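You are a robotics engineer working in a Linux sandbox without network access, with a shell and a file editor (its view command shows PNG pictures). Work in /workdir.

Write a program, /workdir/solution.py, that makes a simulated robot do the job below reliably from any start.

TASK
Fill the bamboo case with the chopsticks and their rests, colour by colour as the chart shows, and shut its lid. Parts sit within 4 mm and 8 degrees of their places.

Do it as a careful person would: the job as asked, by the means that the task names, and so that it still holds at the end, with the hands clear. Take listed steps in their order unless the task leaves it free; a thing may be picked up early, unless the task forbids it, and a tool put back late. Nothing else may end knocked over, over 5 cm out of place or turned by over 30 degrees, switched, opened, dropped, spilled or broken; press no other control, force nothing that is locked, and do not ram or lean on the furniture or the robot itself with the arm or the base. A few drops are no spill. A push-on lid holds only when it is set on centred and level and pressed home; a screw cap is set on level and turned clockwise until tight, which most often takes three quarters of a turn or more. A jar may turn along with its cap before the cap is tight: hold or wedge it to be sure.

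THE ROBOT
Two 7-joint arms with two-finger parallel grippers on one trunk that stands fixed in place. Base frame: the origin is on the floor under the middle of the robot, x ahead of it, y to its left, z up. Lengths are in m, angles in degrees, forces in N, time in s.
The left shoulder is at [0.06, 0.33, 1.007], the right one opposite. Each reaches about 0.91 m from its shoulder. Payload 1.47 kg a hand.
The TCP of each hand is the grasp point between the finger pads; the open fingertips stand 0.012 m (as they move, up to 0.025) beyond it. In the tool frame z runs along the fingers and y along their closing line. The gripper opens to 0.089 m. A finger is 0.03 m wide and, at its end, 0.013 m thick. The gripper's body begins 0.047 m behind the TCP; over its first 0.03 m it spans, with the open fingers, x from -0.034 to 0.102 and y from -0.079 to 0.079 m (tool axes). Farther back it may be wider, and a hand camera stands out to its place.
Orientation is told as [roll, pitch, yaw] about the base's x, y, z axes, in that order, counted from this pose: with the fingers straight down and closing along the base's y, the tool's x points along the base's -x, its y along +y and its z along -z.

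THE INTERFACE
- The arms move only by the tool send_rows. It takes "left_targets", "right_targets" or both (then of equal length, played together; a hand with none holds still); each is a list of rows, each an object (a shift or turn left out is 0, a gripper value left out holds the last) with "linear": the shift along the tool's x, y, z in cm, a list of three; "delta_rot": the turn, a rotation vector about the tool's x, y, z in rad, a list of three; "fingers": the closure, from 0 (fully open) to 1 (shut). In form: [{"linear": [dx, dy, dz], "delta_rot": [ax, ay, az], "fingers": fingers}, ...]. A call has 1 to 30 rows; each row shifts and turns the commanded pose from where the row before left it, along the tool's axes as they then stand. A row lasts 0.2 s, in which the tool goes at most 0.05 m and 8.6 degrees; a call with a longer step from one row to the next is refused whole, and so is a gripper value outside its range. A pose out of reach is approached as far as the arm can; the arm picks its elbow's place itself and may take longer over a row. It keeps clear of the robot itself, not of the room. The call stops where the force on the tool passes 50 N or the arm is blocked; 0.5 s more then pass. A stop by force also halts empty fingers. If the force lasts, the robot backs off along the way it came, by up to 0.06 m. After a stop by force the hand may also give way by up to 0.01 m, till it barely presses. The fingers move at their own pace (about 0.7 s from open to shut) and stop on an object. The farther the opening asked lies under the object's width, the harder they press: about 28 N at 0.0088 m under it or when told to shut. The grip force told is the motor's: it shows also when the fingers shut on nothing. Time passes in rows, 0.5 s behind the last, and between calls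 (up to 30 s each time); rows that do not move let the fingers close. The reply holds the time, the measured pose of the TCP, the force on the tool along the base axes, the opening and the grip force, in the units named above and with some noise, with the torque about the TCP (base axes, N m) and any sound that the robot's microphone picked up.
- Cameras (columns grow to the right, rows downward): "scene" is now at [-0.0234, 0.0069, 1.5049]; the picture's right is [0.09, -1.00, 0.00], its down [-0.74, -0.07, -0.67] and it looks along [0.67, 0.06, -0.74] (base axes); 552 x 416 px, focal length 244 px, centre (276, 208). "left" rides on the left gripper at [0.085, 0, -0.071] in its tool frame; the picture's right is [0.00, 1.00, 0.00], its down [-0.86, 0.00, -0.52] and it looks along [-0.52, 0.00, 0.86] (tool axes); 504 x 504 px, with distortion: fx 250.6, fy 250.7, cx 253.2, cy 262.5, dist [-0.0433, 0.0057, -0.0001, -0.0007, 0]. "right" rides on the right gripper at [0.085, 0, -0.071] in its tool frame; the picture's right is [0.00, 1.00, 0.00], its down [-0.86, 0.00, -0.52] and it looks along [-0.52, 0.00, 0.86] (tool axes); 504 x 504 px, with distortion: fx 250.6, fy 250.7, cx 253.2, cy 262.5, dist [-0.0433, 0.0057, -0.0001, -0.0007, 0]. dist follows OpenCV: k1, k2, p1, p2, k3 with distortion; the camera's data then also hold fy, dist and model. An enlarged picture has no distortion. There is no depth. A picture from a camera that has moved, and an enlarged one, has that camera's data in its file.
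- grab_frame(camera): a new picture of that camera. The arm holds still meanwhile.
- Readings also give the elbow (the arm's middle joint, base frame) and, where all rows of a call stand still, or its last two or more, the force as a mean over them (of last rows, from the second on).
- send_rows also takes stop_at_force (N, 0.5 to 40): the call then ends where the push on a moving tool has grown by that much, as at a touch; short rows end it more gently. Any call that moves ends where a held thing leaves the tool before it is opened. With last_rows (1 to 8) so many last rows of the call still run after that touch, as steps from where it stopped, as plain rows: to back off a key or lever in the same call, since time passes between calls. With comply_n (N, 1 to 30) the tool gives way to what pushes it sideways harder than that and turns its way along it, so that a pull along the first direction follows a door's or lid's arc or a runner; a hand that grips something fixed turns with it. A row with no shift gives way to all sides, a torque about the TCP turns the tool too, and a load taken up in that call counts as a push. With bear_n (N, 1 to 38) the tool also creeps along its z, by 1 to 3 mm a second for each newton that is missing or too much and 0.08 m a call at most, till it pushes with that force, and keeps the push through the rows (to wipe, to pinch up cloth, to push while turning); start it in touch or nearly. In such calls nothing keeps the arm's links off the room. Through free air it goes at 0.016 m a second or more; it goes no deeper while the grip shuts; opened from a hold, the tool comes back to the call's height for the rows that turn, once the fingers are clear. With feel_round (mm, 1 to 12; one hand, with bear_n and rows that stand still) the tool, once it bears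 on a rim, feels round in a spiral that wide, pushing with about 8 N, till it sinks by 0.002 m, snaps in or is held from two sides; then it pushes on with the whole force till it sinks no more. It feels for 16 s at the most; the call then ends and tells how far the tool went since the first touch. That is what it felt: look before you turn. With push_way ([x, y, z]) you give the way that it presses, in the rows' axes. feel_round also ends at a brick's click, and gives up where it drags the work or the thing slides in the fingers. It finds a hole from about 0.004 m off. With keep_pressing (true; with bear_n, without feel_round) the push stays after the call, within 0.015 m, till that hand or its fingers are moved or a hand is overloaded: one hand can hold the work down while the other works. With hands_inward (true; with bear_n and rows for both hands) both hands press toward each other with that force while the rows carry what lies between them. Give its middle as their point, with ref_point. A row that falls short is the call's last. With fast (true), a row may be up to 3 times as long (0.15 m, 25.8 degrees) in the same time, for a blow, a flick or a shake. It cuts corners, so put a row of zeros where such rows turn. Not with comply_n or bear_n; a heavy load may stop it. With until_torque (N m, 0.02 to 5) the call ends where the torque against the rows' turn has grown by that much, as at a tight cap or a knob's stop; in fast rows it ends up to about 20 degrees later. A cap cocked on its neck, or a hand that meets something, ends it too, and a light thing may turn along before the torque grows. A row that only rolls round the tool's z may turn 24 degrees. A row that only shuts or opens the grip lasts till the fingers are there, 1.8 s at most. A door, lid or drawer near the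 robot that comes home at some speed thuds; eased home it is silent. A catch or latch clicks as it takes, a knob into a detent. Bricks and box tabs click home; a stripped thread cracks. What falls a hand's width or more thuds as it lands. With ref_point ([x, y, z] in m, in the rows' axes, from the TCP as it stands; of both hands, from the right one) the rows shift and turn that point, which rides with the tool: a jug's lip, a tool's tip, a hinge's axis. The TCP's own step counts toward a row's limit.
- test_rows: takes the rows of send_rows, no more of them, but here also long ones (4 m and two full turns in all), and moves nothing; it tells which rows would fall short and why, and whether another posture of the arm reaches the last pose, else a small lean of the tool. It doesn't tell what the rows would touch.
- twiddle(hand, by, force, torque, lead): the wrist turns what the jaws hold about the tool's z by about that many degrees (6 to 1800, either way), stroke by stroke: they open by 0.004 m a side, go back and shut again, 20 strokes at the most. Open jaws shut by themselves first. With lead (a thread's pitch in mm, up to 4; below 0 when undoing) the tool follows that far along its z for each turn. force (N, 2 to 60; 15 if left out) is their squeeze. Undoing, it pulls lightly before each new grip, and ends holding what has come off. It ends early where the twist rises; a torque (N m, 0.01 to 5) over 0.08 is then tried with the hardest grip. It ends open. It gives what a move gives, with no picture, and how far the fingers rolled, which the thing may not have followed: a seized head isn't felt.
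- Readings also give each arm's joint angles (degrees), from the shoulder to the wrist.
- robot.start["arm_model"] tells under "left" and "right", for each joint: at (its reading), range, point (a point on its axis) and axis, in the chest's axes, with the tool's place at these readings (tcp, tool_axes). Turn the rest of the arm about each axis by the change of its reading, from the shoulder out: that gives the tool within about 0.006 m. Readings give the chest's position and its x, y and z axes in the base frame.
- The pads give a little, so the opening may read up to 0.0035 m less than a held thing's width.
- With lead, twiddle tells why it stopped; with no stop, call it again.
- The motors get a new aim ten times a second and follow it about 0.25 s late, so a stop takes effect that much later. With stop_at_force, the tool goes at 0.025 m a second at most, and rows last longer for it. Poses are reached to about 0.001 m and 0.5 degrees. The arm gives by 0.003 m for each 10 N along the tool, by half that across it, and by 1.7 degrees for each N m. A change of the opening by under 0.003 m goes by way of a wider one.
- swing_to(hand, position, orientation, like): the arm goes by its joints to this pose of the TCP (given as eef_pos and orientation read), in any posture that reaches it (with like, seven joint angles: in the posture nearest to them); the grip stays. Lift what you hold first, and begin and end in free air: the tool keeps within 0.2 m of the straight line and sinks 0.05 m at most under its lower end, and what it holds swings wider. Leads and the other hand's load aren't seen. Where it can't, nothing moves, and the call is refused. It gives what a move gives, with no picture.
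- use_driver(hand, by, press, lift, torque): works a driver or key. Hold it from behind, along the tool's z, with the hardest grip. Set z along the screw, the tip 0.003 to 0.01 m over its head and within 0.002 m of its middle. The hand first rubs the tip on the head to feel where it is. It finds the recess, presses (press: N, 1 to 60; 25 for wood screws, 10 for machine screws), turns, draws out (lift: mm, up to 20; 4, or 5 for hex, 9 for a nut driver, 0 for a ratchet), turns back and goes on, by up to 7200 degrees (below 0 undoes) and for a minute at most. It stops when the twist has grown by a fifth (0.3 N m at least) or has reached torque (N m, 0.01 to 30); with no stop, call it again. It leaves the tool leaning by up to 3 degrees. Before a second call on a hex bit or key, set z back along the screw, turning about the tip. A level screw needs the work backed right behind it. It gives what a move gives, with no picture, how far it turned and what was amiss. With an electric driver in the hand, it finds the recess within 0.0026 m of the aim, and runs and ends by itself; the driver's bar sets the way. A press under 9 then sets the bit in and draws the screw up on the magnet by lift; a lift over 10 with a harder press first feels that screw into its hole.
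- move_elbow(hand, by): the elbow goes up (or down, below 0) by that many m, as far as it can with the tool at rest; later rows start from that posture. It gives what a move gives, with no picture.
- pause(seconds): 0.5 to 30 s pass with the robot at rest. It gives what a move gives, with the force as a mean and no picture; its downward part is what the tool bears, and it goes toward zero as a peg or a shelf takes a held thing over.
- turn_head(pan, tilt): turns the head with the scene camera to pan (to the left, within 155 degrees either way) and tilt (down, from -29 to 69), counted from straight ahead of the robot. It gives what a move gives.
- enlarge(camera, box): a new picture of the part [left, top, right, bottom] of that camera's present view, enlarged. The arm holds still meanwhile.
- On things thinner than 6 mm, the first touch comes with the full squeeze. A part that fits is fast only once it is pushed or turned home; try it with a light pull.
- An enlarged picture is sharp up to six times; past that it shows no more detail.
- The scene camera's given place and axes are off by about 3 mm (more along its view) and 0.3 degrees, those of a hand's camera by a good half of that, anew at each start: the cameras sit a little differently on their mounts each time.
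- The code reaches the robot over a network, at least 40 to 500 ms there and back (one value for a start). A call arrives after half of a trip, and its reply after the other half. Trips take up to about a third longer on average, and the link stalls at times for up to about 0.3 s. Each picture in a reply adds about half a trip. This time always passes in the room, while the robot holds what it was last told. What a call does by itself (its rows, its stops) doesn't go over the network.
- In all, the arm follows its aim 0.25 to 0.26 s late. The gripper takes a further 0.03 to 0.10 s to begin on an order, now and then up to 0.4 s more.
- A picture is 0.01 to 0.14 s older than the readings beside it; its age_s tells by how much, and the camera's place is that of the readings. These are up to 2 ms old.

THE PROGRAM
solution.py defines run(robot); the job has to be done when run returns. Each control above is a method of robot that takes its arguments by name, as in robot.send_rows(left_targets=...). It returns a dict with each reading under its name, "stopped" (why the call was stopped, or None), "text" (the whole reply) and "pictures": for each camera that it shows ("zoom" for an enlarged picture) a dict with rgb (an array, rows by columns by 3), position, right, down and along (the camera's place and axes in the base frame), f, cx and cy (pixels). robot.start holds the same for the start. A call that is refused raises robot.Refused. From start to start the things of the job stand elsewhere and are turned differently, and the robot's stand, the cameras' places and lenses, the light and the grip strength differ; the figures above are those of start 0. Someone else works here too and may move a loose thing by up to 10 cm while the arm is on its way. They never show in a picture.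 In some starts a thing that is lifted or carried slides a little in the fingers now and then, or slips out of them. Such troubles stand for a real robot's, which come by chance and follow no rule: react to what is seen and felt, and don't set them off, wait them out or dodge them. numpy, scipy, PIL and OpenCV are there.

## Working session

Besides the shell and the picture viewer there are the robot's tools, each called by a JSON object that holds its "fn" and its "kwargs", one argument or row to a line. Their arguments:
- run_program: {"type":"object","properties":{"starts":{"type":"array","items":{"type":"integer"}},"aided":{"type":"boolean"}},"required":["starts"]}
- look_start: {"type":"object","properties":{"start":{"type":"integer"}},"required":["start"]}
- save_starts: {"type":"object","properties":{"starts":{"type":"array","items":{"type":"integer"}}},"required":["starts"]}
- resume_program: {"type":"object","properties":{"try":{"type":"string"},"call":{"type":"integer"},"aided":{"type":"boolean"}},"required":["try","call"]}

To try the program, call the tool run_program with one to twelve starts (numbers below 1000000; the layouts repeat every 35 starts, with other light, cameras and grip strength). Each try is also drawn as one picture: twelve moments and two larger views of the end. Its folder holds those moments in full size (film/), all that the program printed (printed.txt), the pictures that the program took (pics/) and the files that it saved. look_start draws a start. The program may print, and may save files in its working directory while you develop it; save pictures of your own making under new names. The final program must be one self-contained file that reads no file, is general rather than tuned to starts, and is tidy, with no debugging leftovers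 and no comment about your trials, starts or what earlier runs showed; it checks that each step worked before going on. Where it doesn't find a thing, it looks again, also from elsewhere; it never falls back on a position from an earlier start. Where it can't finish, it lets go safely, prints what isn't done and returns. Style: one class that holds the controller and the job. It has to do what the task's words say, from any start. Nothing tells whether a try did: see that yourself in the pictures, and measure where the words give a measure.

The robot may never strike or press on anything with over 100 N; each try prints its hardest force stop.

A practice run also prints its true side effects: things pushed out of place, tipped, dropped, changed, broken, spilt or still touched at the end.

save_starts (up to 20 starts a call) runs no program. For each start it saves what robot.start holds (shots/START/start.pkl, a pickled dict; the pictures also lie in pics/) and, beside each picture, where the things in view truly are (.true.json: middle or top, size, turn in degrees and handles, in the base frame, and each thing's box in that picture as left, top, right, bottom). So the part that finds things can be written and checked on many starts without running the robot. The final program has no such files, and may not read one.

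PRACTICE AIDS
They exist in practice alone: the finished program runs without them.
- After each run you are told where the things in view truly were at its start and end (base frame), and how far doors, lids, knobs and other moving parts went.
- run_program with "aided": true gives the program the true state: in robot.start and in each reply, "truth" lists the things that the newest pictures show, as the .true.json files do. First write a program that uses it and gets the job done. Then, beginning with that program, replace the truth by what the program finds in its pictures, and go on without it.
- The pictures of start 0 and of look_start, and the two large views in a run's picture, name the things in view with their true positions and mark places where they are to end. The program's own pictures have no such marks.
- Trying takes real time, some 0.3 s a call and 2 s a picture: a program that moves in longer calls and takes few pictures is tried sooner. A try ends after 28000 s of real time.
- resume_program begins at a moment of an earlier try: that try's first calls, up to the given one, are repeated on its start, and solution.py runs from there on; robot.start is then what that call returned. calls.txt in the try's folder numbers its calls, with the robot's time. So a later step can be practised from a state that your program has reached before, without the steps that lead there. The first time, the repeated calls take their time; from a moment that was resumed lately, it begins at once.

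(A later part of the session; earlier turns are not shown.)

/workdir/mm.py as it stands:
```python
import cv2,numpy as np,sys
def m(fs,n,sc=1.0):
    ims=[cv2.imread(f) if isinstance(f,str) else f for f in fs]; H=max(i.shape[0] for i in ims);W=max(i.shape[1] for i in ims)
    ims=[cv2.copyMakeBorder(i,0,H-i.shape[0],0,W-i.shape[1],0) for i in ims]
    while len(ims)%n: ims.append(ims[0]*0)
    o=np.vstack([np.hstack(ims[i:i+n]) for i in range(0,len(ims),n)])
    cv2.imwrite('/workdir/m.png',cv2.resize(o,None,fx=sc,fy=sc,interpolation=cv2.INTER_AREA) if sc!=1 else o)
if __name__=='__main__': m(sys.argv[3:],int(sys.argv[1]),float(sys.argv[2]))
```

```bash
cd /workdir && cat t_b2.py t_b3.py; cat dev_d.py; cat dev_f.py; ls runs | tail -5; ls runs/*027* | head -30; nproc
```

```text
from offline import *
def load(j,run,n,opening=0.016):
    f=glob.glob(f'runs/{run}/pics/{n:03d}_*.png')[0][:-4]; x=json.load(open(f+'.json')); x['rgb']=cv2.imread(f+'.png')[:,:,::-1]
    p=j.picture(f.split('_')[-1],x); R=p.axes@np.linalg.inv(np.array([[0,1,0],[-0.857,0,-0.515],[-0.515,0,0.857]]).T); p.hand=((p.eye-R@HAND_CAMERA,R),opening); return p
if __name__=='__main__':
    j=make(2014); j.far_edge=0.85
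    for q in j.parts:
        if q.kind=='rest': j.vacated.append(q.pose[0])
        elif q.colour!='black': j.racked.append(q.pose)
    for k,sl in enumerate(j.slots[:12]):
        p=[p for p in j.loose_parts() if (p.kind,p.colour)==(sl.kind,sl.colour)][0]; sl.part=p; p.pose=j.seat(sl)
    sl=j.slots[12]; part=min([p for p in j.loose_parts() if p.kind=='chopstick'],key=lambda p:p.pose[0][1])
    P=[load(j,'027_start2014',n) for n in (1158,1155)]
    print(j.examine.__name__, j.spot_part(part,P,part.pose[0],0.1,0.5),part.pose)
    for k in range(10):
        t0=time.time(); plan=j.plan_next(part,j.seat(sl)); t1=time.time()
        hand=plan.hand; p,R=j.hand_pose(part.pose,plan.grip,plan.pick.roll)
        part.in_hand=R.T@(part.pose[0]-p),R.T@part.pose[1]@turn('x',plan.pick.roll); j.held[hand]=part
        start=j.backed(j.backed((p,R),0,0.012),0.04)
        q,S=j.hand_pose(plan.drop.pose,plan.grip,plan.drop.roll); goal=q+0.03*UP,S
        path=j.route(hand,start,goal,plan.grip.width); balls=j.obstacles(without=part)
        print(plan.hand,plan.grip.name,plan.pick.roll,plan.drop.roll,'%.1f'%plan.cost,'%.1f %.1f s'%(t1-t0,time.time()-t1),path and len(path),'start room %.1f'%(1000*j.clearance(hand,start,plan.grip.width,balls,True)),path and min(j.clearance(hand,x,plan.grip.width,balls,True) for x in path))
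        j.held[hand]=None; part.failures[hand,plan.grip.name]+=1
from t_b2 import *
j=make(2014); j.far_edge=0.85
part=min([p for p in j.parts if p.kind=='chopstick' and p.colour=='black'],key=lambda p:p.pose[0][1])
np.set_printoptions(precision=4)
ims=[]
for a,b in (1155,1158),(1171,1174),(1186,1190),(1298,1301),(1315,1318),(1332,1335):
    P=[load(j,'027_start2014',n) for n in (b,a)]
    r=j.fit_part(part,P,part.pose,(0.007,)+FINE); s=j.spot_part(part,P,part.pose[0],0.1,0.5)
    p,R=P[0].hand[0]; tips=p+(0.05+fingertip(0.006))*R[:,2]
    print(a,'fit %.2f'%r.share,r.pose[0],r.pose[1][2,0].round(3),'spot %.2f'%s,part.pose[0],part.pose[1][2,0].round(3),'tips in stick axes',np.round(1000*(tips-part.pose[0])@part.pose[1],1),'tool z',R[:,2].round(2))
    ims+=[overlay(j,x,partial(j.part_outline,part),part.pose,400) for x in P]
cv2.imwrite('m.png',np.vstack([np.hstack(ims[:4]),np.hstack(ims[8:12])]))
part=min([p for p in j.parts if p.kind=='chopstick' and p.colour=='blue'],key=lambda p:p.pose[0][1]); part.shaken=True
j.parts=[part]
for ns in (543,540),(554,551),(578,575),(602,599),(526,529,532),(1099,1096),(1082,1086,1089):
    P=[load(j,'027_start2014',n) for n in ns]
    s=j.spot_part(part,P,np.array([0.6,0.02,0.76]),0.1,0.3)
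    p,R=P[0].hand[0]; tips=p+(0.05+fingertip(0.006))*R[:,2]
    if s: print(ns,'spot %.2f'%s,part.pose[0],part.pose[1][2,0].round(3),'tips in stick axes',np.round(1000*(tips-part.pose[0])@part.pose[1],1),'tool z',R[:,2].round(2))


import time, traceback, pickle
_DUMP = open('dump.pkl', 'wb')
T0 = time.time()
_LOG = open('log.txt', 'w')
def log(*a):
    print(*a, file=_LOG, flush=True)

def sound(r):
    return [l for l in r['text'].split('\n') if 'heard' in l.lower()]

class Dev(CasePacker):
    things = []
    count = 0
    def snap(self, camera):
        r = self.robot.grab_frame(camera=camera)
        t = r.get('truth') or []
        self.things = t['things'] if isinstance(t, dict) else t
        p = self.picture(camera, r["pictures"][camera])
        pickle.dump(dict(n=self.count, camera=camera, eye=p.eye, hand=p.hand, case=self.case, table=self.table, mounts=dict(self.mounts), lid=self.lid_angle,
                         parts=[(q.kind, q.colour, q.pose, q.roll, q.in_hand if self.held.get(camera) is q else None) for q in self.parts], things=self.things), _DUMP); _DUMP.flush()
        log('      #%d' % self.count); self.count += 1
        return p
    def err(self, part, pose):
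        name = part.colour + (' chopstick' if part.kind == 'chopstick' else ' chopstick rest')
        c = [t for t in self.things if t['name'] == name]
        if not c: return ''
        t = min(c, key=lambda t: np.linalg.norm(np.array(t['centre']) - pose[0]))
        y = np.degrees(np.arctan2(pose[1][1, 0], pose[1][0, 0]))
        return 'TRUE-est %s yaw %.1f tilt %s z %s' % (np.round(1000 * (np.array(t['centre']) - pose[0]) @ level_axes(pose[1][:, 0]), 1), (t['yaw'] - y + 90) % 180 - 90, t['tilt'], t['foot_top_z'])

def run(robot):
    np.set_printoptions(suppress=True, linewidth=250)
    try:
        Dev(robot).do_job()
    except Exception:
        log(traceback.format_exc())
    log('END %.0f' % (time.time() - T0))


import time, traceback, pickle
_DUMP = open('dump.pkl', 'wb')
T0 = time.time()
_LOG = open('log.txt', 'w')
def log(*a):
    print(*a, file=_LOG, flush=True)

def sound(r):
    return [l for l in r['text'].split('\n') if 'heard' in l.lower()]

class Dev(CasePacker):
    things = []
    count = 0
    def snap(self, camera):
        r = self.robot.grab_frame(camera=camera)
        t = r.get('truth') or []
        self.things = t['things'] if isinstance(t, dict) else t
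        p = self.picture(camera, r["pictures"][camera])
        pickle.dump(dict(n=self.count, camera=camera, eye=p.eye, hand=p.hand, case=self.case, table=self.table, mounts=dict(self.mounts), lid=self.lid_angle,
                         parts=[(q.kind, q.colour, q.pose, q.roll, q.in_hand if self.held.get(camera) is q else None) for q in self.parts], things=self.things), _DUMP); _DUMP.flush()
        log('      #%d' % self.count); self.count += 1
        return p
    def err(self, part, pose):
        name = part.colour + (' chopstick' if part.kind == 'chopstick' else ' chopstick rest')
        c = [t for t in self.things if t['name'] == name]
        if not c: return ''
        t = min(c, key=lambda t: np.linalg.norm(np.array(t['centre']) - pose[0]))
        y = np.degrees(np.arctan2(pose[1][1, 0], pose[1][0, 0]))
        return 'TRUE-est %s yaw %.1f tilt %s z %s' % (np.round(1000 * (np.array(t['centre']) - pose[0]) @ level_axes(pose[1][:, 0]), 1), (t['yaw'] - y + 90) % 180 - 90, t['tilt'], t['foot_top_z'])


class Faulty(Dev):
    armed = False
    def put(self, plan):
        if not hasattr(self, 'rng'):
            self.rng = np.random.default_rng(int(1e6 * self.case[0][0]) % 100000); self.begin = self.rng.choice([0, 0, 5]); self.hit = set()
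        self.armed = (self.dropped < 3 and plan.part.number not in self.hit and sum(bool(s.part) for s in self.slots) >= self.begin
                      and self.rng.random() < (0.8 if plan.part.kind == 'rest' else 0.3))
        if self.armed: self.hit.add(plan.part.number)
        return super().put(plan)
    dropped = 0
    def fill(self, slot):
        super().fill(slot)
        if not slot.part: raise RuntimeError('FILL FAILED')
        if self.dropped >= 3:
            self.inspect()
            log('RECOVERED', sum(bool(s.part) for s in self.slots), 'of', self.slots.index(slot) + 1)
            raise RuntimeError('ENOUGH')
    def move(self, hand, path, step=0.04, opening=None, touch=None):
        if not (self.armed and self.held[hand]):
            return super().move(hand, path, step, opening, touch)
        self.armed = False; self.dropped += 1
        rows = self.rows(self.aim[hand], path, step, 8.0)
        k = int(self.rng.integers(len(rows)))
        rows[k]['fingers'] = 0.6
        rows = rows[:k + 3]
        for first in range(-(-len(rows) % 30), len(rows), 30):
            self.reading = self.robot.send_rows(**{hand + "_targets": rows[max(first, 0):first + 30]})
        log('    INJECTED at', k, np.round(self.pose(hand)[0], 3), sound(self.reading))
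        self.set_fingers(hand, 0.0)
        self.aim[hand] = self.pose(hand)
        self.reading['stopped'] = 'the held thing left the tool'
        return False

def run(robot):
    np.set_printoptions(suppress=True, linewidth=250)
    try:
        Faulty(robot).do_job()
    except Exception:
        log(traceback.format_exc())
    log('END %.0f' % (time.time() - T0))
027_start2011
027_start2012
027_start2013
027_start2014
028_start2014
runs/018_start1027:
calls.txt
dump.pkl
film.png
log.txt
printed.txt
solution.py

runs/027_start2003:
calls.txt
film
film.png
pics
printed.txt
solution.py

runs/027_start2004:
calls.txt
film
film.png
pics
printed.txt
solution.py

runs/027_start2005:
calls.txt
film
film.png
pics
printed.txt
2
```

```bash
cd /workdir && cat offline.py sm.py t_rec.py t_clr.py; cat dev_g.py
```

```text
import sys,pickle,json,time,types,glob,numpy as np
np.set_printoptions(suppress=True,linewidth=200,precision=2)
def log(*a): pass
def sound(r): return []
exec(''.join(open(f).read() for f in sorted(glob.glob('/workdir/src/*.py'))))
class Rob: pass
def truth(s):
    T={}
    for c in ['scene','left','right']:
        for t in json.load(open(f'/workdir/shots/{s%35}/pics/000_{c}.true.json'))['things']: T[(t['name'],tuple(t['centre']))]=t
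    return [t for t in T.values() if 'yaw' in t and 'lid' not in t['name']]
def make(s):
    r=Rob(); r.start=pickle.load(open(f'/workdir/shots/{s%35}/start.pkl','rb')); j=CasePacker(r); j.table=0.74; j.parts=[]
    for t in truth(s):
        c=np.array(t['centre']); R=turn('z',t['yaw'])
        if 'case' in t['name']: j.case=(np.array([c[0],c[1],0.74]),R)
        elif t['name'].split()[0] in COLOURS:
            kind='rest' if t['name'].endswith('rest') else 'chopstick'; c[2]=0.7485 if kind=='rest' else 0.758
            j.parts.append(Record(number=len(j.parts),kind=kind,colour=t['name'].split()[0],pose=(c,R),roll=0,shaken=False,mirages=[],failures=Counter()))
            if kind=='chopstick':
                for e in (-1,1): j.fixtures.append(j.balls(c+line((e*RACK_RAIL,-0.014,0.003),(e*RACK_RAIL,0.014,0.003),0.004)@R.T,0.003))
    j.slots=[Record(kind=k,colour=c,v=(2-r)*ROW_PITCH+sd*(1 if r<4 else -1)*PAIR_HALF,part=None) for r,c in enumerate(COLOURS) for k,sd in (('chopstick',1),('chopstick',-1),('rest',0))]
    j.home=j.case[0]; return j
def yaw(R): return np.degrees(np.arctan2(R[1,0],R[0,0]))
def pic(j,name,d):
    p=j.picture(name.split('_')[0] if name[0] in 'lr' else 'scene',d); p.hand=d.get('hand'); return p
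def pano(j,D):
    w=D['scene']; canvas=cv2.resize(np.float32(w['rgb']),None,fx=3,fy=3,interpolation=cv2.INTER_CUBIC); base=canvas.copy()
    for k in D:
        if not k.startswith('tile'): continue
        z=D[k]; sc=3*w['f']/z['f']; sh=[3*w[c]-sc*(z[c]-0.5)-0.5 for c in('cx','cy')]
        l,t=int(sh[0])+2,int(sh[1])+2; r,b=l+548,t+412
        sharp=cv2.warpAffine(np.float32(z['rgb']),np.column_stack([sc*np.eye(2),sh]),(r,b),flags=cv2.INTER_CUBIC,borderMode=cv2.BORDER_REPLICATE)[t:,l:]
        reg=canvas[t:b,l:r]; reg[:]=sharp*np.median((reg+1)/(sharp.clip(0)+1))
    return j.picture('scene',{**w,'rgb':canvas.clip(0,255),**{k:3*w[k] for k in('f','cx','cy')}})
def overlay(j,p,outline,pose,size=360,pad=12,radius=0.0015):
    E=j.edges(p,outline,pose,radius); P,g,m=E.points,E.gradient,E.miss
    if not len(P): return np.zeros((size,size,3),np.uint8)
    u=j.project(p,P); c=(u.min(0)+u.max(0))/2; sc=size/((u.max(0)-u.min(0)).max()+2*pad)
    im=cv2.warpAffine(p.rgb.astype(np.uint8)[:,:,::-1],np.column_stack([sc*np.eye(2),size/2-sc*(c-0.5)-0.5]),(size,size),flags=cv2.INTER_CUBIC)
    for q,e,gg in zip((u-c)*sc+size/2-0.5,m,g):
        ok=abs(e)<max(0.0008*np.linalg.norm(gg),1.0)
        cv2.circle(im,tuple(np.round(q*16).astype(int)),18,(255,255,0) if ok else (255,0,255),-1,cv2.LINE_AA,4)
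    return im
CasePacker.err=lambda *a:''
# summary of a run's logs
import re,sys,glob,numpy as np
def vs(l): return [np.array([float(x) for x in m.replace(',',' ').split()]) for m in re.findall(r'\[([-\d., e+]+)\]',l)]
for f in sorted(glob.glob(f'runs/{sys.argv[1]}_start*/log.txt')):
    L=[l.rstrip() for l in open(f) if not l.startswith('      ')]; s=f.split('start')[1].split('/')[0]; o=[]; cur=None; n=0
    for i,l in enumerate(L):
        if re.match(r'(red|yellow|green|blue|black) ',l):
            w=l.split(); new=w[0]+w[1][0]+w[2]
            if new==cur: o.append('again:'+w[0]+w[1][0]+('/stop' if 'STOPOVER' in prev else ''))
            cur=new; prev=l; n=0
        if l.startswith('    lifted'): n=-1
        if l.startswith('    creep') and n<0:
            n-=1
            if n==-3: o.append('feel:'+cur)
        if l.startswith('    examine') and 'TRUE' in l:
            v=vs(l); top=v[-1][1]
            if n<0 and top>0.7645: o.append('HIGH:'+cur)
            if n==0 and (np.linalg.norm(v[0])>6 or float(l.split()[3])<0.55): o.append('MOVED?:'+cur)
        for k in ('PUT BACK','NO ROUTE','MOVE FAILED','SEARCH','REGAIN','CLOSER','SOUND','GONE','ROOM','DRAG','Traceback','NOT DONE','MIRAGE','OUT OF REACH','TROUBLE','INJECTED','ROLL','RECOVERED','FILL FAILED'):
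            if k in l: o.append(k)
    out=[]
    for x in o:
        if out and out[-1][0]==x: out[-1][1]+=1
        else: out.append([x,1])
    print(s,L[-1],' '.join(x+('*%d'%k if k>1 else '') for x,k in out)[:700])
# find (close views) and plan for each drop
from drops import *
E=list(events(sys.argv[1])); sel=list(map(int,sys.argv[2:]))
def setup(e):
    j,t,n=fallen(e); j=state(e.run,e.ns[0]); m=make(int(e.run.split('start')[1]))
    j.slots=m.slots; j.fixtures=m.fixtures
    for q in j.parts:
        for sl in j.slots:
            if q.pose and sl.kind==q.kind and not sl.part and np.linalg.norm(j.seat(sl)[0]-q.pose[0])<1e-4: sl.part=q
    for q in m.parts:
        if all(np.linalg.norm(o.pose[0]-q.pose[0])>0.01 for o in j.parts if o.pose):
            if q.kind=='rest': j.vacated.append(q.pose[0])
            else:
                p,R=q.pose; j.racked.append((p,R))
    part=[p for p in j.parts if (p.kind,p.colour)==(e.kind,e.colour) and not p.pose][0]; part.shaken=True
    return j,t,part
if __name__=='__main__':
  for i,e in enumerate(E):
    if (sel and i not in sel) or (sys.argv[1]=='023' and i in (5,26)): continue
    j,t,part=setup(e); c=np.array(t['centre'])
    P=[shot(j,e.run,n) for n in e.ns[:6]]; t0=time.time()
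    s=j.spot_part(part,P[:2],np.array([j.far_edge-0.3,j.case[0][1]]),np.array([0.3,0.55]),0.5)
    first='%.2f d=%.0f'%(s,1000*np.linalg.norm(part.pose[0]-c)) if s else 'NONE'
    P=sorted([p for p in P if j.in_sight(p,c[None]+0.008*UP)[0]],key=lambda p:np.linalg.norm(p.eye-c))[:3]
    s=j.spot_part(part,P,c,0.04,0.55); t1=time.time()
    if not s: print(i,e.colour,e.kind,first,'LOST'); continue
    p,R=part.pose; slot=[s for s in j.slots if not s.part and (s.kind,s.colour)==(e.kind,e.colour)][0]; seat=j.seat(slot)
    plan=j.plan_next(part,seat)
    print(i,e.colour,e.kind,first,'| %.2f'%s,np.round(1000*(c-p)@level_axes(R[:,0]),1),'tilt %.0f'%np.degrees(np.arccos(R[2,2])),t['tilt'],'|',
      '%s cost %.1f %s pitch %.0f roll %d %s'%(plan.hand,plan.cost,plan.grip.name,np.degrees(np.arcsin(plan.grip.pose[1][0,2])),plan.pick.roll,'direct' if plan.seat is seat else 'stop') if plan else 'NO PLAN','%.0fs %.0fs'%(t1-t0,time.time()-t1),flush=True)
import sys; sys.argv=['x','025']
from t_rec import *
e=E[31]; j,t,part=setup(e)
part.pose=(np.array([0.612,0.073,0.754]),turn('z',t['yaw']))
slot=[s for s in j.slots if not s.part and (s.kind,s.colour)==(e.kind,e.colour)][0]
t0=time.time(); print(j.plan_next(part,j.seat(slot)),time.time()-t0,len(j.racked))
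t0=time.time(); p=j.plan_clearing(part,slot); print(p and (p.part.colour,j.to_case(p.part.pose[0]),p.hand,p.cost,p.grip.name,p.pick,p.seat[0],p.drop.roll),time.time()-t0)


import time, traceback, pickle
_DUMP = open('dump.pkl', 'wb')
T0 = time.time()
_LOG = open('log.txt', 'w')
def log(*a):
    print(*a, file=_LOG, flush=True)

def sound(r):
    return [l for l in r['text'].split('\n') if 'heard' in l.lower()]

class Dev(CasePacker):
    things = []
    count = 0
    def snap(self, camera):
        r = self.robot.grab_frame(camera=camera)
        t = r.get('truth') or []
        self.things = t['things'] if isinstance(t, dict) else t
        p = self.picture(camera, r["pictures"][camera])
        pickle.dump(dict(n=self.count, camera=camera, eye=p.eye, hand=p.hand, case=self.case, table=self.table, mounts=dict(self.mounts), lid=self.lid_angle,
                         parts=[(q.kind, q.colour, q.pose, q.roll, q.in_hand if self.held.get(camera) is q else None) for q in self.parts], things=self.things), _DUMP); _DUMP.flush()
        log('      #%d' % self.count); self.count += 1
        return p
    def err(self, part, pose):
        name = part.colour + (' chopstick' if part.kind == 'chopstick' else ' chopstick rest')
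        c = [t for t in self.things if t['name'] == name]
        if not c: return ''
        t = min(c, key=lambda t: np.linalg.norm(np.array(t['centre']) - pose[0]))
        y = np.degrees(np.arctan2(pose[1][1, 0], pose[1][0, 0]))
        return 'TRUE-est %s yaw %.1f tilt %s z %s' % (np.round(1000 * (np.array(t['centre']) - pose[0]) @ level_axes(pose[1][:, 0]), 1), (t['yaw'] - y + 90) % 180 - 90, t['tilt'], t['foot_top_z'])

class Hemmed(Dev):
    def fill(self, slot):
        k = [s is slot for s in self.slots].index(True)
        if k == 4 and not hasattr(self, 'placed'):
            self.placed = True
            part = [p for p in self.parts if (p.kind, p.colour) == ('rest', slot.colour)][0]
            plan = self.plan_transfer(part, (self.from_case([-0.004, slot.v - 0.0195, FLOOR + REST_HALF[2]]), self.case[1]), {})
            log('HEM', bool(plan))
            if plan: self.carry_out(plan)
        if k == 6:
            self.inspect()
            log('RECOVERED', sum(bool(s.part) for s in self.slots), 'of 6')
            raise RuntimeError('ENOUGH')
        super().fill(slot)

def run(robot):
    np.set_printoptions(suppress=True, linewidth=250)
    try:
        Hemmed(robot).do_job()
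    except Exception:
        log(traceback.format_exc())
    log('END %.0f' % (time.time() - T0))
```

```bash
cd /workdir && cat trail.py; sed -n 1,5p runs/027_start2012/calls.txt; wc -l runs/027_start2012/calls.txt; cat runs/027_start2012/printed.txt; grep -n -i "left the\|stopp\|thud" runs/027_start20*/calls.txt | grep -v "stop_at" | head -20; python t_b3.py
```

```text
import sys,glob,json,numpy as np
run=sys.argv[1]; a,b=map(float,sys.argv[2:4])
C=[(int(l.split()[0]),float(l.split()[1]),l.split()[3]) for l in open(f'runs/{run}/calls.txt')]
F=[f for f in sorted(glob.glob(f'runs/{run}/pics/*.json'),key=lambda f:int(f.split('/')[-1].split('_')[0])) if '/000_' not in f and 'true' not in f]
out=[];k=0;sw=0
for n,t,name in C:
    sw+=name=='swing_to'
    if name in('grab_frame','enlarge'):
        f=F[k];k+=1;d=json.load(open(f))
        if a<=t<=b and f.split('_')[-1][0] in 'lr': out.append('%s%s@%d%s(%d,%d,%d)'%('|'*sw,f.split('/')[-1].split('_')[0],t,f.split('_')[-1][0],*(100*np.array(d['position']))))
        sw=0
print(' '.join(out))
1 6.2 s send_rows
2 12.7 s send_rows
3 14.4 s move_elbow
4 14.9 s grab_frame
5 22.4 s grab_frame
816 runs/027_start2012/calls.txt
Not done: not in its place: red rest, green chopstick, blue chopstick, blue chopstick. 11 of 15 parts are packed and the lid isn't shut.
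1155 fit 0.84 [0.5836 0.03   0.7533] 0.095 spot 0.84 [0.5836 0.03   0.7533] 0.095 tips in stick axes [ 3.4 -2.9 -6.4] tool z [-0.16  0.32 -0.93]
1171 fit 0.91 [0.5834 0.0309 0.7537] 0.091 spot 0.57 [0.5814 0.029  0.758 ] -0.0 tips in stick axes [  0.   -4.3 -10.2] tool z [-0.14  0.32 -0.94]
1186 fit 0.87 [0.5837 0.0308 0.7542] 0.086 spot 0.67 [0.5812 0.0289 0.758 ] -0.0 tips in stick axes [  0.3  -3.2 -10.8] tool z [-0.14  0.33 -0.93]
1298 fit 0.86 [0.5838 0.0338 0.7536] 0.094 spot 0.69 [0.5816 0.0315 0.758 ] -0.0 tips in stick axes [ 0.6 -2.3 -8.8] tool z [-0.16  0.32 -0.93]
1315 fit 0.81 [0.5814 0.032  0.758 ] -0.0 spot 0.81 [0.5814 0.032  0.758 ] 0.0 tips in stick axes [-1.7 -3.8 -7.1] tool z [-0.01  0.46 -0.89]
1332 fit 0.79 [0.5815 0.0319 0.758 ] 0.0 spot 0.79 [0.5815 0.0319 0.758 ] 0.0 tips in stick axes [24.1 -1.8 -5.3] tool z [-0.01  0.46 -0.89]
(543, 540) spot 0.81 [0.6298 0.0523 0.758 ] 0.0 tips in stick axes [-0.5  3.9  6.3] tool z [ 0.1   0.47 -0.88]
(554, 551) spot 1.00 [0.6307 0.0527 0.7564] 0.118 tips in stick axes [-6.3 -1.4  0.2] tool z [ 0.1   0.47 -0.88]
(578, 575) spot 0.97 [0.6301 0.0529 0.756 ] 0.114 tips in stick axes [24.5  1.4 10. ] tool z [ 0.1   0.47 -0.88]
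(602, 599) spot 0.78 [0.6298 0.0523 0.758 ] 0.0 tips in stick axes [24.3  3.2  8.2] tool z [ 0.1   0.47 -0.88]
(526, 529, 532) spot 0.90 [0.6343 0.0485 0.7688] 0.0 tips in stick axes [ 63.   16.8 -10.2] tool z [-0.15  0.63 -0.76]
(1099, 1096) spot 1.00 [0.6299 0.0548 0.757 ] 0.117 tips in stick axes [-20.3   0.6  -0.2] tool z [ 0.1   0.47 -0.88]
(1082, 1086, 1089) spot 0.80 [0.6284 0.0554 0.758 ] 0.0 tips in stick axes [55.5 29.8  9.7] tool z [-0.13  0.63 -0.76]
```

```bash
cd /workdir && cat drops.py; cat replay.py; for r in $(ls -d runs/*/pics | cut -d/ -f2 | cut -d_ -f1 | sort | uniq); do echo -n "$r:$(ls -d runs/${r}_*/pics | wc -l) "; done; echo; df -h /workdir | tail -1; grep -h "examine.*chopstick" runs/02[356]*/log.txt | awk '{for(i=1;i<=NF;i++) if($i=="tilt" && $(i+1)>2) print}' | cut -c1-220 | head -60
```

```text
from replay import *
import re
def events(tag):
    for f in sorted(glob.glob(f'runs/{tag}_start*/log.txt')):
        run=f.split('/')[1]; L=[l.rstrip() for l in open(f)]; n=-1; cur=None
        for i,l in enumerate(L):
            m=re.match(r'      #(\d+)',l)
            if m: n=int(m.group(1))
            if re.match(r'(red|yellow|green|blue|black) ',l): cur=l.split()
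            if 'SLIPPED' in l:
                k=i; ns=[]
                while k<len(L) and not re.match(r'(red|yellow|green|blue|black) ',L[k]):
                    m=re.match(r'      #(\d+)',L[k])
                    if m: ns.append(int(m.group(1)))
                    k+=1
                yield Record(run=run,colour=cur[0],kind=cur[1],before=n,ns=ns,line=i,nxt=L[k] if k<len(L) else '')
def fallen(e):
    D=frames(e.run); name=e.colour+(' chopstick' if e.kind=='chopstick' else ' chopstick rest')
    j=state(e.run,e.ns[0]); known=[p.pose[0] for p in j.parts if p.pose and (p.kind,p.colour)==(e.kind,e.colour)]
    for n in e.ns:
        for t in D[n]['things']:
            if t['name']==name and all(np.linalg.norm(np.array(t['centre'])-k)>0.005 for k in known): return j,t,n
    return j,None,None
if __name__=='__main__':
    for i,e in enumerate(events(sys.argv[1])):
        j,t,n=fallen(e)
        print(i,e.run[-4:],e.colour,e.kind,e.ns[0],len(e.ns),'line',e.line,*([np.round(1000*j.to_case(t['centre'])),'yaw',round((t['yaw']-yaw(j.case[1])+180)%360-180),'tilt',t['tilt'],t['foot_top_z']] if t else []),'|',' '.join(e.nxt.split()[:2]))
    print(t)
from offline import *
import mm,re
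_C={}
def num(f): return int(f.split('/')[-1].split('_')[0])
def frames(run):
    if run not in _C:
        D=[];f=open(f'/workdir/runs/{run}/dump.pkl','rb')
        while True:
            try: D.append(pickle.load(f))
            except EOFError: break
        fs=[x[:-4] for x in sorted(glob.glob(f'/workdir/runs/{run}/pics/*_[lr]*.png'),key=num) if '/000_' not in x]
        k=0
        for d in D:
            while k<len(fs) and np.linalg.norm(np.array(json.load(open(fs[k]+'.json'))['position'])-d['eye'])>3e-4: k+=1
            d['file']=fs[k] if k<len(fs) else None; k+=1
        _C[run]=D
    return _C[run]
def state(run,n):
    d=frames(run)[n]; j=make(int(run.split('start')[1])); j.case,j.table,j.mounts,j.lid_angle=d['case'],d['table'],dict(d['mounts']),d['lid']; j.home=j.case[0]; j.far_edge=j.case[0][0]+0.25
    j.parts=[Record(number=i,kind=k,colour=c,pose=p,roll=r,shaken=False,in_hand=h,mirages=[],failures=Counter()) for i,(k,c,p,r,h) in enumerate(d['parts'])]
    return j
def shot(j,run,n):
    d=frames(run)[n]; x=json.load(open(d['file']+'.json')); x['rgb']=cv2.imread(d['file']+'.png')[:,:,::-1]
    p=j.picture(d['camera'],x); p.hand=d['hand']; return p
def true_pose(run,n,kind,colour,near):
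    name=colour+(' chopstick' if kind=='chopstick' else ' chopstick rest')
    c=[t for t in frames(run)[n]['things'] if t['name']==name]
    return min(c,key=lambda t:np.linalg.norm(np.array(t['centre'])-near)) if c else None
def panos(j,run):
    fs=[x[:-4] for x in sorted(glob.glob(f'/workdir/runs/{run}/pics/*.png'),key=num) if '/000_' not in x]; out=[]
    def rd(f): x=json.load(open(f+'.json')); x['rgb']=cv2.imread(f+'.png')[:,:,::-1]; return x
    for i,f in enumerate(fs):
        if f.endswith('scene') and i+1<len(fs) and fs[i+1].endswith('zoom'):
            D={'scene':rd(f)}; k=i+1
            while k<len(fs) and fs[k].endswith('zoom'): D['tile%d'%k]=rd(fs[k]); k+=1
            yield pano(j,D)
002:1 023:11 024:2 025:12 026:4 027:12 028:1 
/dev/vda        252G  4.2G   78G   6% /
    examine red chopstick 0.98 0.96 0 [ 0.8 -0.8 -0.2] [-0.   0.1 -0.2] TRUE-est [-0.5 -0.6  0.7] yaw 0.3 tilt 34 z [0.753, 0.763]
    examine green chopstick 0.78 0.86 0 [-0.1  0.7 -0.2] [0.  0.2 0. ] TRUE-est [-0.1 -1.1  0.8] yaw 0.2 tilt 45 z [0.753, 0.763]
    examine black chopstick 0.80 0.96 0 [0.1 0.4 0.8] [-0.   0.2 -0.2] TRUE-est [-0.5 -1.3 -0.2] yaw 0.6 tilt 38 z [0.753, 0.763]
    examine blue chopstick 0.98 1.00 0 [ 1.7  0.4 -0.2] [0.  0.  0.2] TRUE-est [-0.2 -1.   0.7] yaw 0.2 tilt 45 z [0.753, 0.763]
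    examine red chopstick 0.77 0.66 0 [ 0.5 -2.3  5.5] [0.  3.2 1.2] TRUE-est [-0.6  0.3 -0.4] yaw -0.2 tilt 90 z [0.745, 0.777]
    examine red chopstick 0.53 0.52 0 [-0.2 -1.4 -1.1] [-0.  -0.8  1.4] TRUE-est [-0.3  1.8  0.8] yaw -1.6 tilt 90 z [0.745, 0.777]
    examine red chopstick 0.75 0.66 0 [-0.2 -2.8  4. ] [0.  1.9 0.7] TRUE-est [-0.5  0.4 -0.6] yaw -0.2 tilt 90 z [0.745, 0.777]
    examine red chopstick 0.85 0.69 0 [ 0.4  0.8 -0.1] [0. 0. 0.] TRUE-est [-0.7 -0.2  0.4] yaw 0.5 tilt 90 z [0.754, 0.761]
    examine red chopstick 0.85 0.83 0 [ 0.  -0.1  0.3] [-0.  -0.1  0.1] TRUE-est [-0.4  0.  -0.3] yaw 0.5 tilt 46 z [0.757, 0.77]
    examine yellow chopstick 0.94 0.88 0 [ 1.1 -0.1  0.3] [-0.  -0.2  0.3] TRUE-est [ 0.  -0.8 -0. ] yaw 0.3 tilt 7 z [0.754, 0.762]
    examine yellow chopstick 0.77 0.84 0 [ 0.9  0.1 -0.1] [ 0.  -0.8 -0.1] TRUE-est [-0.6 -0.   0.4] yaw 0.6 tilt 45 z [0.753, 0.763]
    examine green chopstick 0.75 0.80 0 [-0.3 -0.3  0.1] [ 0.  -0.6 -0.3] TRUE-est [-0.  -0.8  0.2] yaw -0.3 tilt 45 z [0.753, 0.763]
    examine blue chopstick 1.00 1.00 0 [ 2.  -0.3 -0.9] [-0.  -0.2 -0.5] TRUE-est [-1.1 -0.9  1.2] yaw 0.3 tilt 45 z [0.753, 0.763]
    examine black chopstick 0.84 0.88 0 [ 2.4  1.  -0.7] [0.  0.7 0. ] TRUE-est [-1.8 -0.7  1. ] yaw 0.2 tilt 45 z [0.753, 0.763]
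    examine red chopstick 0.98 0.96 0 [ 0.8  0.4 -1.8] [ 0.  -0.9  0. ] TRUE-est [-1.  -0.5  2.2] yaw 0.2 tilt 39 z [0.753, 0.763]
    examine yellow chopstick 1.00 1.00 0 [ 1.  -0.5  3.1] [ 0.  -4.7  0.1] TRUE-est [-1.2  0.9  2.4] yaw -0.4 tilt 4 z [0.752, 0.774]
    examine yellow chopstick 0.95 0.94 0 [-1.6  0.4  4.3] [0.  1.1 0.1] TRUE-est [ 0.5  0.5 -1.9] yaw -0.5 tilt 4 z [0.752, 0.774]
    examine yellow chopstick 0.85 0.92 0 [ 2.1 -0.3 -1.9] [ 0.  -1.6 -0.4] TRUE-est [ 0.2 -0.5  2.3] yaw -0.1 tilt 15 z [0.754, 0.762]
    examine green chopstick 0.62 0.53 0 [ 0.7  1.5 -2.1] [ 0.  -0.9 -0.8] TRUE-est [-1.5  0.7  3.3] yaw -0.0 tilt 91 z [0.759, 0.778]
    examine green chopstick 0.84 0.83 0 [ 0.1 -0.2 -2.6] [-0.  -0.6  0. ] TRUE-est [-0.5  0.4  1.6] yaw -0.2 tilt 90 z [0.743, 0.785]
    examine green chopstick 0.93 0.86 0 [-0.6 -0.5  0.8] [0.  0.5 0.2] TRUE-est [-0.3  1.  -0.4] yaw -0.5 tilt 90 z [0.754, 0.761]
    examine green chopstick 0.86 0.88 0 [ 0.7 -0.3 -0.3] [ 0.  -0.7 -0.2] TRUE-est [-0.4  0.2  0.7] yaw 0.1 tilt 26 z [0.753, 0.763]
    examine blue chopstick 0.80 0.83 0 [0.1 0.3 0.5] [-0.  -0.5  0.1] TRUE-est [-0.8 -0.6 -0.7] yaw -0.4 tilt 179 z [0.738, 0.748]
    examine blue chopstick 0.96 1.00 0 [-0.6  0.4 -1. ] [ 0.  -0.6  0. ] TRUE-est [-0.2 -1.1  0.4] yaw -0.4 tilt 179 z [0.738, 0.748]
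    examine blue chopstick 0.87 0.87 0 [-0.  -0.4  0.4] [-0.   0.3  0.1] TRUE-est [-0.2 -0.7  0. ] yaw -0.5 tilt 179 z [0.738, 0.748]
    examine blue chopstick 1.00 1.00 0 [ 0.3 -0.1 -0.4] [-0.  -0.7 -0.1] TRUE-est [-0.4 -0.6  0.4] yaw -0.4 tilt 179 z [0.738, 0.748]
    examine blue chopstick 1.00 0.69 0 [ 1.  -0.2 -2.1] [-0.  -1.1 -0.2] TRUE-est [-1.5 -0.3  2.6] yaw -0.5 tilt 180 z [0.754, 0.761]
    examine blue chopstick 0.76 0.71 0 [ 2.7  0.3 -0.2] [0.  0.2 0.2] TRUE-est [-2.6 -0.2  2.2] yaw -0.4 tilt 6 z [0.745, 0.775]
    examine blue chopstick 0.85 0.88 0 [-1.9  0.1 -0.1] [-0.  -0.2 -0.2] TRUE-est [-0.7 -0.3  2.3] yaw -0.2 tilt 6 z [0.745, 0.775]
    examine black chopstick 0.93 0.90 0 [ 1.9 -0.6 -1.2] [ 0.   1.7 -0.3] TRUE-est [-1.9  0.6  1.6] yaw -0.1 tilt 45 z [0.753, 0.763]
    examine black chopstick 0.87 0.79 0 [ 0.4  0.  -0.3] [-0.  -0.6  0.1] TRUE-est [-2.3  0.6  1.9] yaw -0.2 tilt 45 z [0.753, 0.763]
    examine black chopstick 0.74 0.88 0 [ 0.4  0.1 -2.4] [-0.   1.1  0.1] TRUE-est [-3.1  0.   2.8] yaw -0.3 tilt 45 z [0.753, 0.763]
    examine black chopstick 0.83 0.81 0 [0.6 0.5 1.3] [-0.   1.6 -0.3] TRUE-est [-0.5 -0.9 -0.9] yaw -0.0 tilt 45 z [0.753, 0.763]
    examine yellow chopstick 0.98 0.96 0 [-0.  -0.8 -0.7] [ 0.  -0.7  0.2] TRUE-est [-0.5  0.7  0.9] yaw 0.2 tilt 18 z [0.754, 0.762]
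    examine black chopstick 0.96 0.96 0 [ 0.1  0.2 -0.4] [ 0.   1.  -0.1] TRUE-est [-0.9  0.1  0.6] yaw 0.3 tilt 45 z [0.753, 0.763]
    examine black chopstick 0.82 0.92 0 [ 0.5 -0.   2. ] [ 0.   0.8 -0.1] TRUE-est [ 0.7  0.1 -1.8] yaw 0.4 tilt 45 z [0.753, 0.763]
    examine red chopstick 0.98 0.96 0 [ 0.   0.2 -0.4] [-0.   0.1 -0.1] TRUE-est [0.6 0.1 0.8] yaw -0.1 tilt 45 z [0.753, 0.763]
    examine red chopstick 0.85 0.92 0 [-0.8 -0.   0. ] [-0.  -0.6 -0.7] TRUE-est [0.7 0.  0.3] yaw -0.5 tilt 45 z [0.753, 0.763]
    examine yellow chopstick 0.42 0.67 0 [5.6 0.7 2.2] [ 0.   8.8 -0. ] TRUE-est [ 0.2 -1.4  4.5] yaw 0.8 tilt 14 z [0.745, 0.804]
    examine yellow chopstick 0.82 0.79 0 [ 0.9  0.2 -0.8] [ 0.  -0.2 -0. ] TRUE-est [ 0.4 -0.4  0.7] yaw -0.2 tilt 14 z [0.745, 0.804]
    examine blue chopstick 0.65 0.70 0 [-0.   0.6 -2.7] [-0.  -1.9 -0.2] TRUE-est [ 0.5 -0.3  3.3] yaw -0.1 tilt 43 z [0.756, 0.779]
    examine blue chopstick 0.72 0.72 0 [-0.4  0.3 -0.8] [-0.  -0.6  0.2] TRUE-est [ 0.9 -0.1  1.1] yaw -0.2 tilt 45 z [0.753, 0.763]
    examine red chopstick 0.73 0.74 0 [ 1.5  0.5 -1.5] [ 0.   0.3 -0.1] TRUE-est [-1.8 -1.   1.8] yaw 0.5 tilt 90 z [0.766, 0.774]
    examine red chopstick 0.98 1.00 0 [-1.6  1.2  0.8] [-0.   0.8  0.2] TRUE-est [-1.  -1.4  2.5] yaw 0.2 tilt 90 z [0.753, 0.768]
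    examine red chopstick 0.98 1.00 0 [ 1.   1.2 -0.8] [-0.  -0.1 -0.4] TRUE-est [-0.2 -1.   1.2] yaw -0.4 tilt 45 z [0.753, 0.763]
    examine green chopstick 0.78 0.87 0 [-0.   0.3  0.4] [ 0.  -0.1 -0.1] TRUE-est [-1.1 -0.4 -0.1] yaw -0.5 tilt 45 z [0.753, 0.763]
    examine blue chopstick 0.80 0.94 0 [ 0.8 -0.3 -2.2] [ 0.  -1.3  0.2] TRUE-est [-1.9 -0.6  2.6] yaw 0.1 tilt 28 z [0.753, 0.763]
    examine blue chopstick 0.83 0.87 0 [0.1 0.9 0.4] [ 0.  -0.5 -0.1] TRUE-est [-1.3 -0.2 -0.1] yaw -0.5 tilt 45 z [0.753, 0.763]
    examine blue chopstick 0.95 0.92 0 [ 0.1 -0.2  1.3] [-0.   0.2 -0.2] TRUE-est [-0.9  0.6 -0.8] yaw 0.2 tilt 45 z [0.753, 0.763]
    examine blue chopstick 0.96 1.00 0 [-0.7 -0.4 -0.9] [-0.  -0.7 -0. ] TRUE-est [-0.3  1.1  1.5] yaw 0.1 tilt 45 z [0.753, 0.763]
    examine black chopstick 0.74 0.88 0 [ 0.5 -0.8 -0.7] [-0.   1.1 -0.3] TRUE-est [-1.9  0.6  1.2] yaw 0.2 tilt 12 z [0.754, 0.762]
    examine black chopstick 0.85 0.80 0 [ 2.5 -0.8  9.2] [ 0.  -5.2  1.4] TRUE-est [ 0.5  0.9 -0.7] yaw -0.0 tilt 19 z [0.75, 0.782]
    examine black chopstick 0.93 0.91 0 [ 0.6 -0.5 -1. ] [ 0.  -0.4  0.2] TRUE-est [-0.1  1.4  0.4] yaw -0.2 tilt 19 z [0.75, 0.782]
    examine black chopstick 0.73 0.92 0 [ 0.2 -1.2  0.4] [-0.  -0.3  0. ] TRUE-est [-0.4  0.7  0.2] yaw -0.1 tilt 45 z [0.753, 0.763]
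    examine red chopstick 0.68 0.50 0 [ 0.9 -0.3 -3.5] [ 0.  -5.1  0.5] TRUE-est [-0.4  0.4  2.3] yaw 0.4 tilt 59 z [0.749, 0.784]
    examine red chopstick 0.73 0.70 0 [-0.4  0.1  8.5] [ 0.   5.5 -0.7] TRUE-est [-0.2  0.1  1.1] yaw 0.4 tilt 103 z [0.75, 0.784]
    examine red chopstick 0.94 0.92 0 [ 1.  -0.7 -0.3] [-0.   1.1  0.4] TRUE-est [-1.2  0.8  1.4] yaw -0.0 tilt 103 z [0.75, 0.784]
    examine red chopstick 0.98 0.97 0 [ 2.3  0.4 -2.4] [ 0.  -1.3  0.1] TRUE-est [-1.7 -0.4  3. ] yaw -0.3 tilt 23 z [0.753, 0.763]
    examine yellow chopstick 0.80 0.90 0 [ 2.2 -0.4  0.2] [ 0.  -0.7 -0.1] TRUE-est [-0.1  0.8  0.4] yaw 0.0 tilt 45 z [0.753, 0.763]
    examine green chopstick 0.97 0.93 0 [ 0.2 -1.   1.8] [ 0.   0.5 -0. ] TRUE-est [-0.5  0.4 -1.1] yaw -0.6 tilt 14 z [0.74, 0.801]
```

```bash
cd /workdir && python trail.py 027_start2014 700 2700 | fold -w 220; ls runs/027_start2014 runs/028_start2014; cat runs/027_start2014/printed.txt; cat pm.py
```

```text
474@701l(41,29,93) 479@718l(64,-9,91) 482@720l(68,-3,89) |506@759l(54,26,99) 509@761l(62,26,98) 512@763l(60,18,99) 515@765l(54,24,100) 518@778l(55,-4,96) ||526@795r(64,-1,90) 529@797r(64,-1,90) 532@798r(64,-1,90) |540@82
5l(49,-4,91) 543@827l(53,-2,87) |551@859l(66,-7,88) 554@861l(70,0,89) |561@879r(64,-1,90) 565@880r(64,-1,90) 568@882r(64,-1,90) |575@905l(64,-8,89) 578@907l(67,-1,91) |586@927r(64,-1,91) 589@928r(64,-1,90) 592@930r(64,-1
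,90) |599@953l(46,-5,90) 602@955l(50,-2,88) |612@990l(49,-4,89) 615@992l(53,-2,86) |628@1033l(66,-7,88) 631@1035l(70,0,89) |643@1062r(64,-1,90) 646@1064r(64,-1,90) 649@1066r(64,-1,90) |656@1087l(64,-8,89) 660@1089l(67,-1
,90) |667@1107r(64,-1,90) 670@1109r(64,-1,90) 673@1111r(64,-1,90) |681@1138l(49,-4,90) 684@1140l(53,-2,88) |692@1172l(66,-7,88) 695@1174l(69,0,89) |707@1200r(64,-1,90) 710@1202r(64,-1,90) 713@1203r(64,-1,90) |722@1230l(4
6,-5,90) 725@1232l(50,-2,88) |734@1269l(48,-4,90) 737@1271l(53,-2,86) |750@1309l(66,-7,88) 753@1311l(70,0,89) 763@1333l(52,54,91) 766@1335l(47,58,89) 775@1347l(73,31,87) 783@1356l(73,31,89) 786@1358l(74,25,92) 790@1371l(
67,-9,89) 793@1373l(70,-2,89) 797@1383l(55,-3,96) 800@1385l(50,-5,96) ||808@1409r(54,-13,99) 811@1411r(47,-6,100) |819@1452l(70,56,92) 822@1454l(71,50,89) 830@1469l(39,26,87) 839@1480l(39,25,89) 842@1482l(38,30,93) |849@
1501r(25,-6,88) 852@1503r(27,-1,85) 867@1521r(26,0,85) 870@1523r(25,7,88) |877@1541l(23,7,85) 880@1543l(24,1,83) 894@1561l(24,0,83) 897@1563l(23,6,86) |904@1582l(25,7,87) 907@1584l(26,0,85) 916@1598l(53,30,84) 924@1607l(
51,29,86) 927@1609l(49,35,89) 931@1616l(63,35,95) 934@1618l(62,28,96) 937@1620l(48,25,96) 940@1622l(53,30,95) |947@1639r(65,-1,90) 950@1640r(64,-1,90) 953@1642r(64,-1,90) |960@1665l(63,-2,92) 963@1666l(68,0,89) |977@1693
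r(65,-1,91) 980@1695r(65,-1,91) 983@1697r(59,-4,91) |990@1718l(54,-3,96) ||997@1736r(64,-1,90) 1000@1738r(64,-1,90) 1003@1740r(64,-1,90) |1010@1759r(63,-8,89) 1013@1761r(67,-2,91) 1017@1767r(64,-1,90) 1020@1768r(64,-1,90
) 1023@1770r(64,-1,90) 1027@1801r(64,-9,99) 1030@1803r(58,-2,100) 1033@1808r(64,-1,90) 1036@1810r(64,-1,90) 1039@1811r(64,-1,90) |1046@1830r(61,-9,90) 1049@1832r(65,-2,91) 1053@1837r(64,-1,90) 1056@1839r(64,-1,90) 1059@1
840r(64,-1,90) |1066@1864l(63,-3,91) 1069@1866l(68,0,89) |1082@1893r(64,-1,91) 1086@1894r(65,-1,91) 1089@1897r(59,-4,91) |1096@1929r(68,-7,88) 1099@1931r(71,0,89) 1113@1950r(68,-3,91) 1116@1952r(63,-9,93) ||1124@1975l(66
,-12,91) 1127@1977l(70,-6,89) 1135@1992l(60,33,87) 1145@2002l(60,35,89) 1148@2004l(57,29,93) |1155@2024l(65,-6,86) 1158@2026l(68,0,87) |1171@2061l(65,-5,90) 1174@2063l(68,0,87) |1186@2099l(65,-5,90) 1190@2101l(68,0,87) |
1203@2137l(65,-5,90) 1206@2139l(68,0,87) |1219@2174l(65,-6,86) 1222@2176l(68,0,87) |1234@2210l(65,-5,86) 1238@2212l(68,0,87) |1251@2248l(65,-5,85) 1254@2250l(68,0,87) |1266@2284l(65,-5,86) 1269@2286l(68,0,87) |1281@2320l
(65,-5,85) 1284@2322l(68,0,87) |1298@2357l(65,-6,86) 1301@2359l(68,0,87) |1315@2399l(45,-7,91) 1318@2401l(50,-4,87) |1332@2439l(43,-7,91) 1335@2441l(47,-5,87) 1351@2467l(73,53,88) 1354@2469l(73,59,91) 1358@2474l(57,22,95
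) 1361@2476l(62,28,96) 1364@2479l(48,25,96) 1367@2481l(53,31,95) ||1375@2503l(50,50,93) 1378@2505l(47,55,89) 1386@2519l(62,35,88) 1395@2529l(62,36,90) 1398@2531l(59,30,93) 1402@2537l(47,31,92) 1405@2542l(47,19,87) 1408@2
548l(47,43,87) 1411@2558l(46,36,94) 1414@2560l(41,30,96) 1417@2563l(45,31,92) 1420@2568l(45,19,87) 1423@2574l(45,43,87) 1426@2578l(70,27,95) 1429@2580l(63,28,96) 1432@2583l(42,20,95) 1435@2585l(48,25,96)
runs/027_start2014:
calls.txt
film
film.png
pics
printed.txt
solution.py

runs/028_start2014:
calls.txt
film
film.png
pics
printed.txt
solution.py
Done: the case is packed and its lid is shut.
import sys,glob,cv2,numpy as np
run=sys.argv[1]; o=[]
for n in sys.argv[2:]:
    f=glob.glob(f'runs/{run}/pics/{int(n):03d}_*.png')[0]; im=cv2.resize(cv2.imread(f),(400,400),interpolation=cv2.INTER_AREA); cv2.putText(im,f.split('/')[-1][:-4],(4,16),0,0.6,(0,255,255),2); o.append(im)
while len(o)%4: o.append(o[0]*0)
cv2.imwrite('m.png',np.vstack([np.hstack(o[i:i+4]) for i in range(0,len(o),4)]))
```

```bash
cd /workdir && awk '$2>2020 && $2<2104' runs/027_start2014/calls.txt | awk '{printf "%s %s %s | ", $1,$2,$4}' | fold -w 220; echo; awk '$2>820 && $2<960' runs/027_start2014/calls.txt | awk '{printf "%s %s %s | ", $1,$2,$4}' | fold -w 220; ls runs/027_start2014/pics | grep png | sort -n | awk -F_ '$1>1150 && $1<1176' | tr '\n' ' '
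```

```text
1091 2023.1 send_rows | 1092 2024.2 send_rows | 1093 2024.3 grab_frame | 1094 2024.7 test_rows | 1095 2026.2 send_rows | 1096 2026.3 grab_frame | 1097 2028.0 send_rows | 1098 2029.3 send_rows | 1099 2031.2 send_rows | 11
00 2032.2 send_rows | 1101 2033.8 send_rows | 1102 2035.6 send_rows | 1103 2043.8 test_rows | 1104 2050.5 send_rows | 1105 2052.9 send_rows | 1106 2054.6 swing_to | 1107 2055.9 test_rows | 1108 2061.8 send_rows | 1109 20
61.9 grab_frame | 1110 2062.2 test_rows | 1111 2063.7 send_rows | 1112 2063.9 grab_frame | 1113 2065.5 send_rows | 1114 2066.8 send_rows | 1115 2068.6 send_rows | 1116 2069.5 send_rows | 1117 2071.4 send_rows | 1118 2078
.9 test_rows | 1119 2085.6 send_rows | 1120 2088.3 send_rows | 1121 2090.7 swing_to | 1122 2092.3 test_rows | 1123 2098.9 send_rows | 1124 2099.1 grab_frame | 1125 2099.4 test_rows | 1126 2100.9 send_rows | 1127 2101.1 g
rab_frame | 1128 2102.6 send_rows | 1129 2103.9 send_rows | 
493 824.0 send_rows | 494 825.0 send_rows | 495 825.2 grab_frame | 496 825.5 test_rows | 497 826.8 send_rows | 498 827.0 grab_frame | 499 834.9 test_rows | 500 841.6 send_rows | 501 848.2 send_rows | 502 850.6 swing_to |
 503 852.4 test_rows | 504 859.0 send_rows | 505 859.2 grab_frame | 506 859.5 test_rows | 507 861.0 send_rows | 508 861.2 grab_frame | 509 863.6 test_rows | 510 870.3 send_rows | 511 872.6 send_rows | 512 874.2 swing_to 
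| 513 874.4 test_rows | 514 878.9 send_rows | 515 879.1 grab_frame | 516 879.4 test_rows | 517 880.5 send_rows | 518 880.6 grab_frame | 519 881.0 test_rows | 520 882.0 send_rows | 521 882.2 grab_frame | 522 889.2 test_ro
ws | 523 894.5 send_rows | 524 896.9 swing_to | 525 898.5 send_rows | 526 899.9 test_rows | 527 905.6 send_rows | 528 905.8 grab_frame | 529 906.1 test_rows | 530 907.6 send_rows | 531 907.8 grab_frame | 532 910.1 test_r
ows | 533 916.8 send_rows | 534 919.3 send_rows | 535 921.6 swing_to | 536 921.9 test_rows | 537 927.1 send_rows | 538 927.3 grab_frame | 539 927.6 test_rows | 540 928.7 send_rows | 541 928.8 grab_frame | 542 929.1 test_
rows | 543 930.2 send_rows | 544 930.4 grab_frame | 545 937.0 test_rows | 546 942.3 send_rows | 547 943.9 swing_to | 548 945.7 test_rows | 549 952.5 send_rows | 550 953.6 send_rows | 551 953.8 grab_frame | 552 954.1 test
_rows | 553 955.4 send_rows | 554 955.6 grab_frame | 1155_left.png 1158_left.png 1171_left.png 1174_left.png 
```

```bash
cd /workdir && python pm.py 027_start2014 1155 1158 1171 1174 1298 1301 1332 1335
```

```text
(no output)
```

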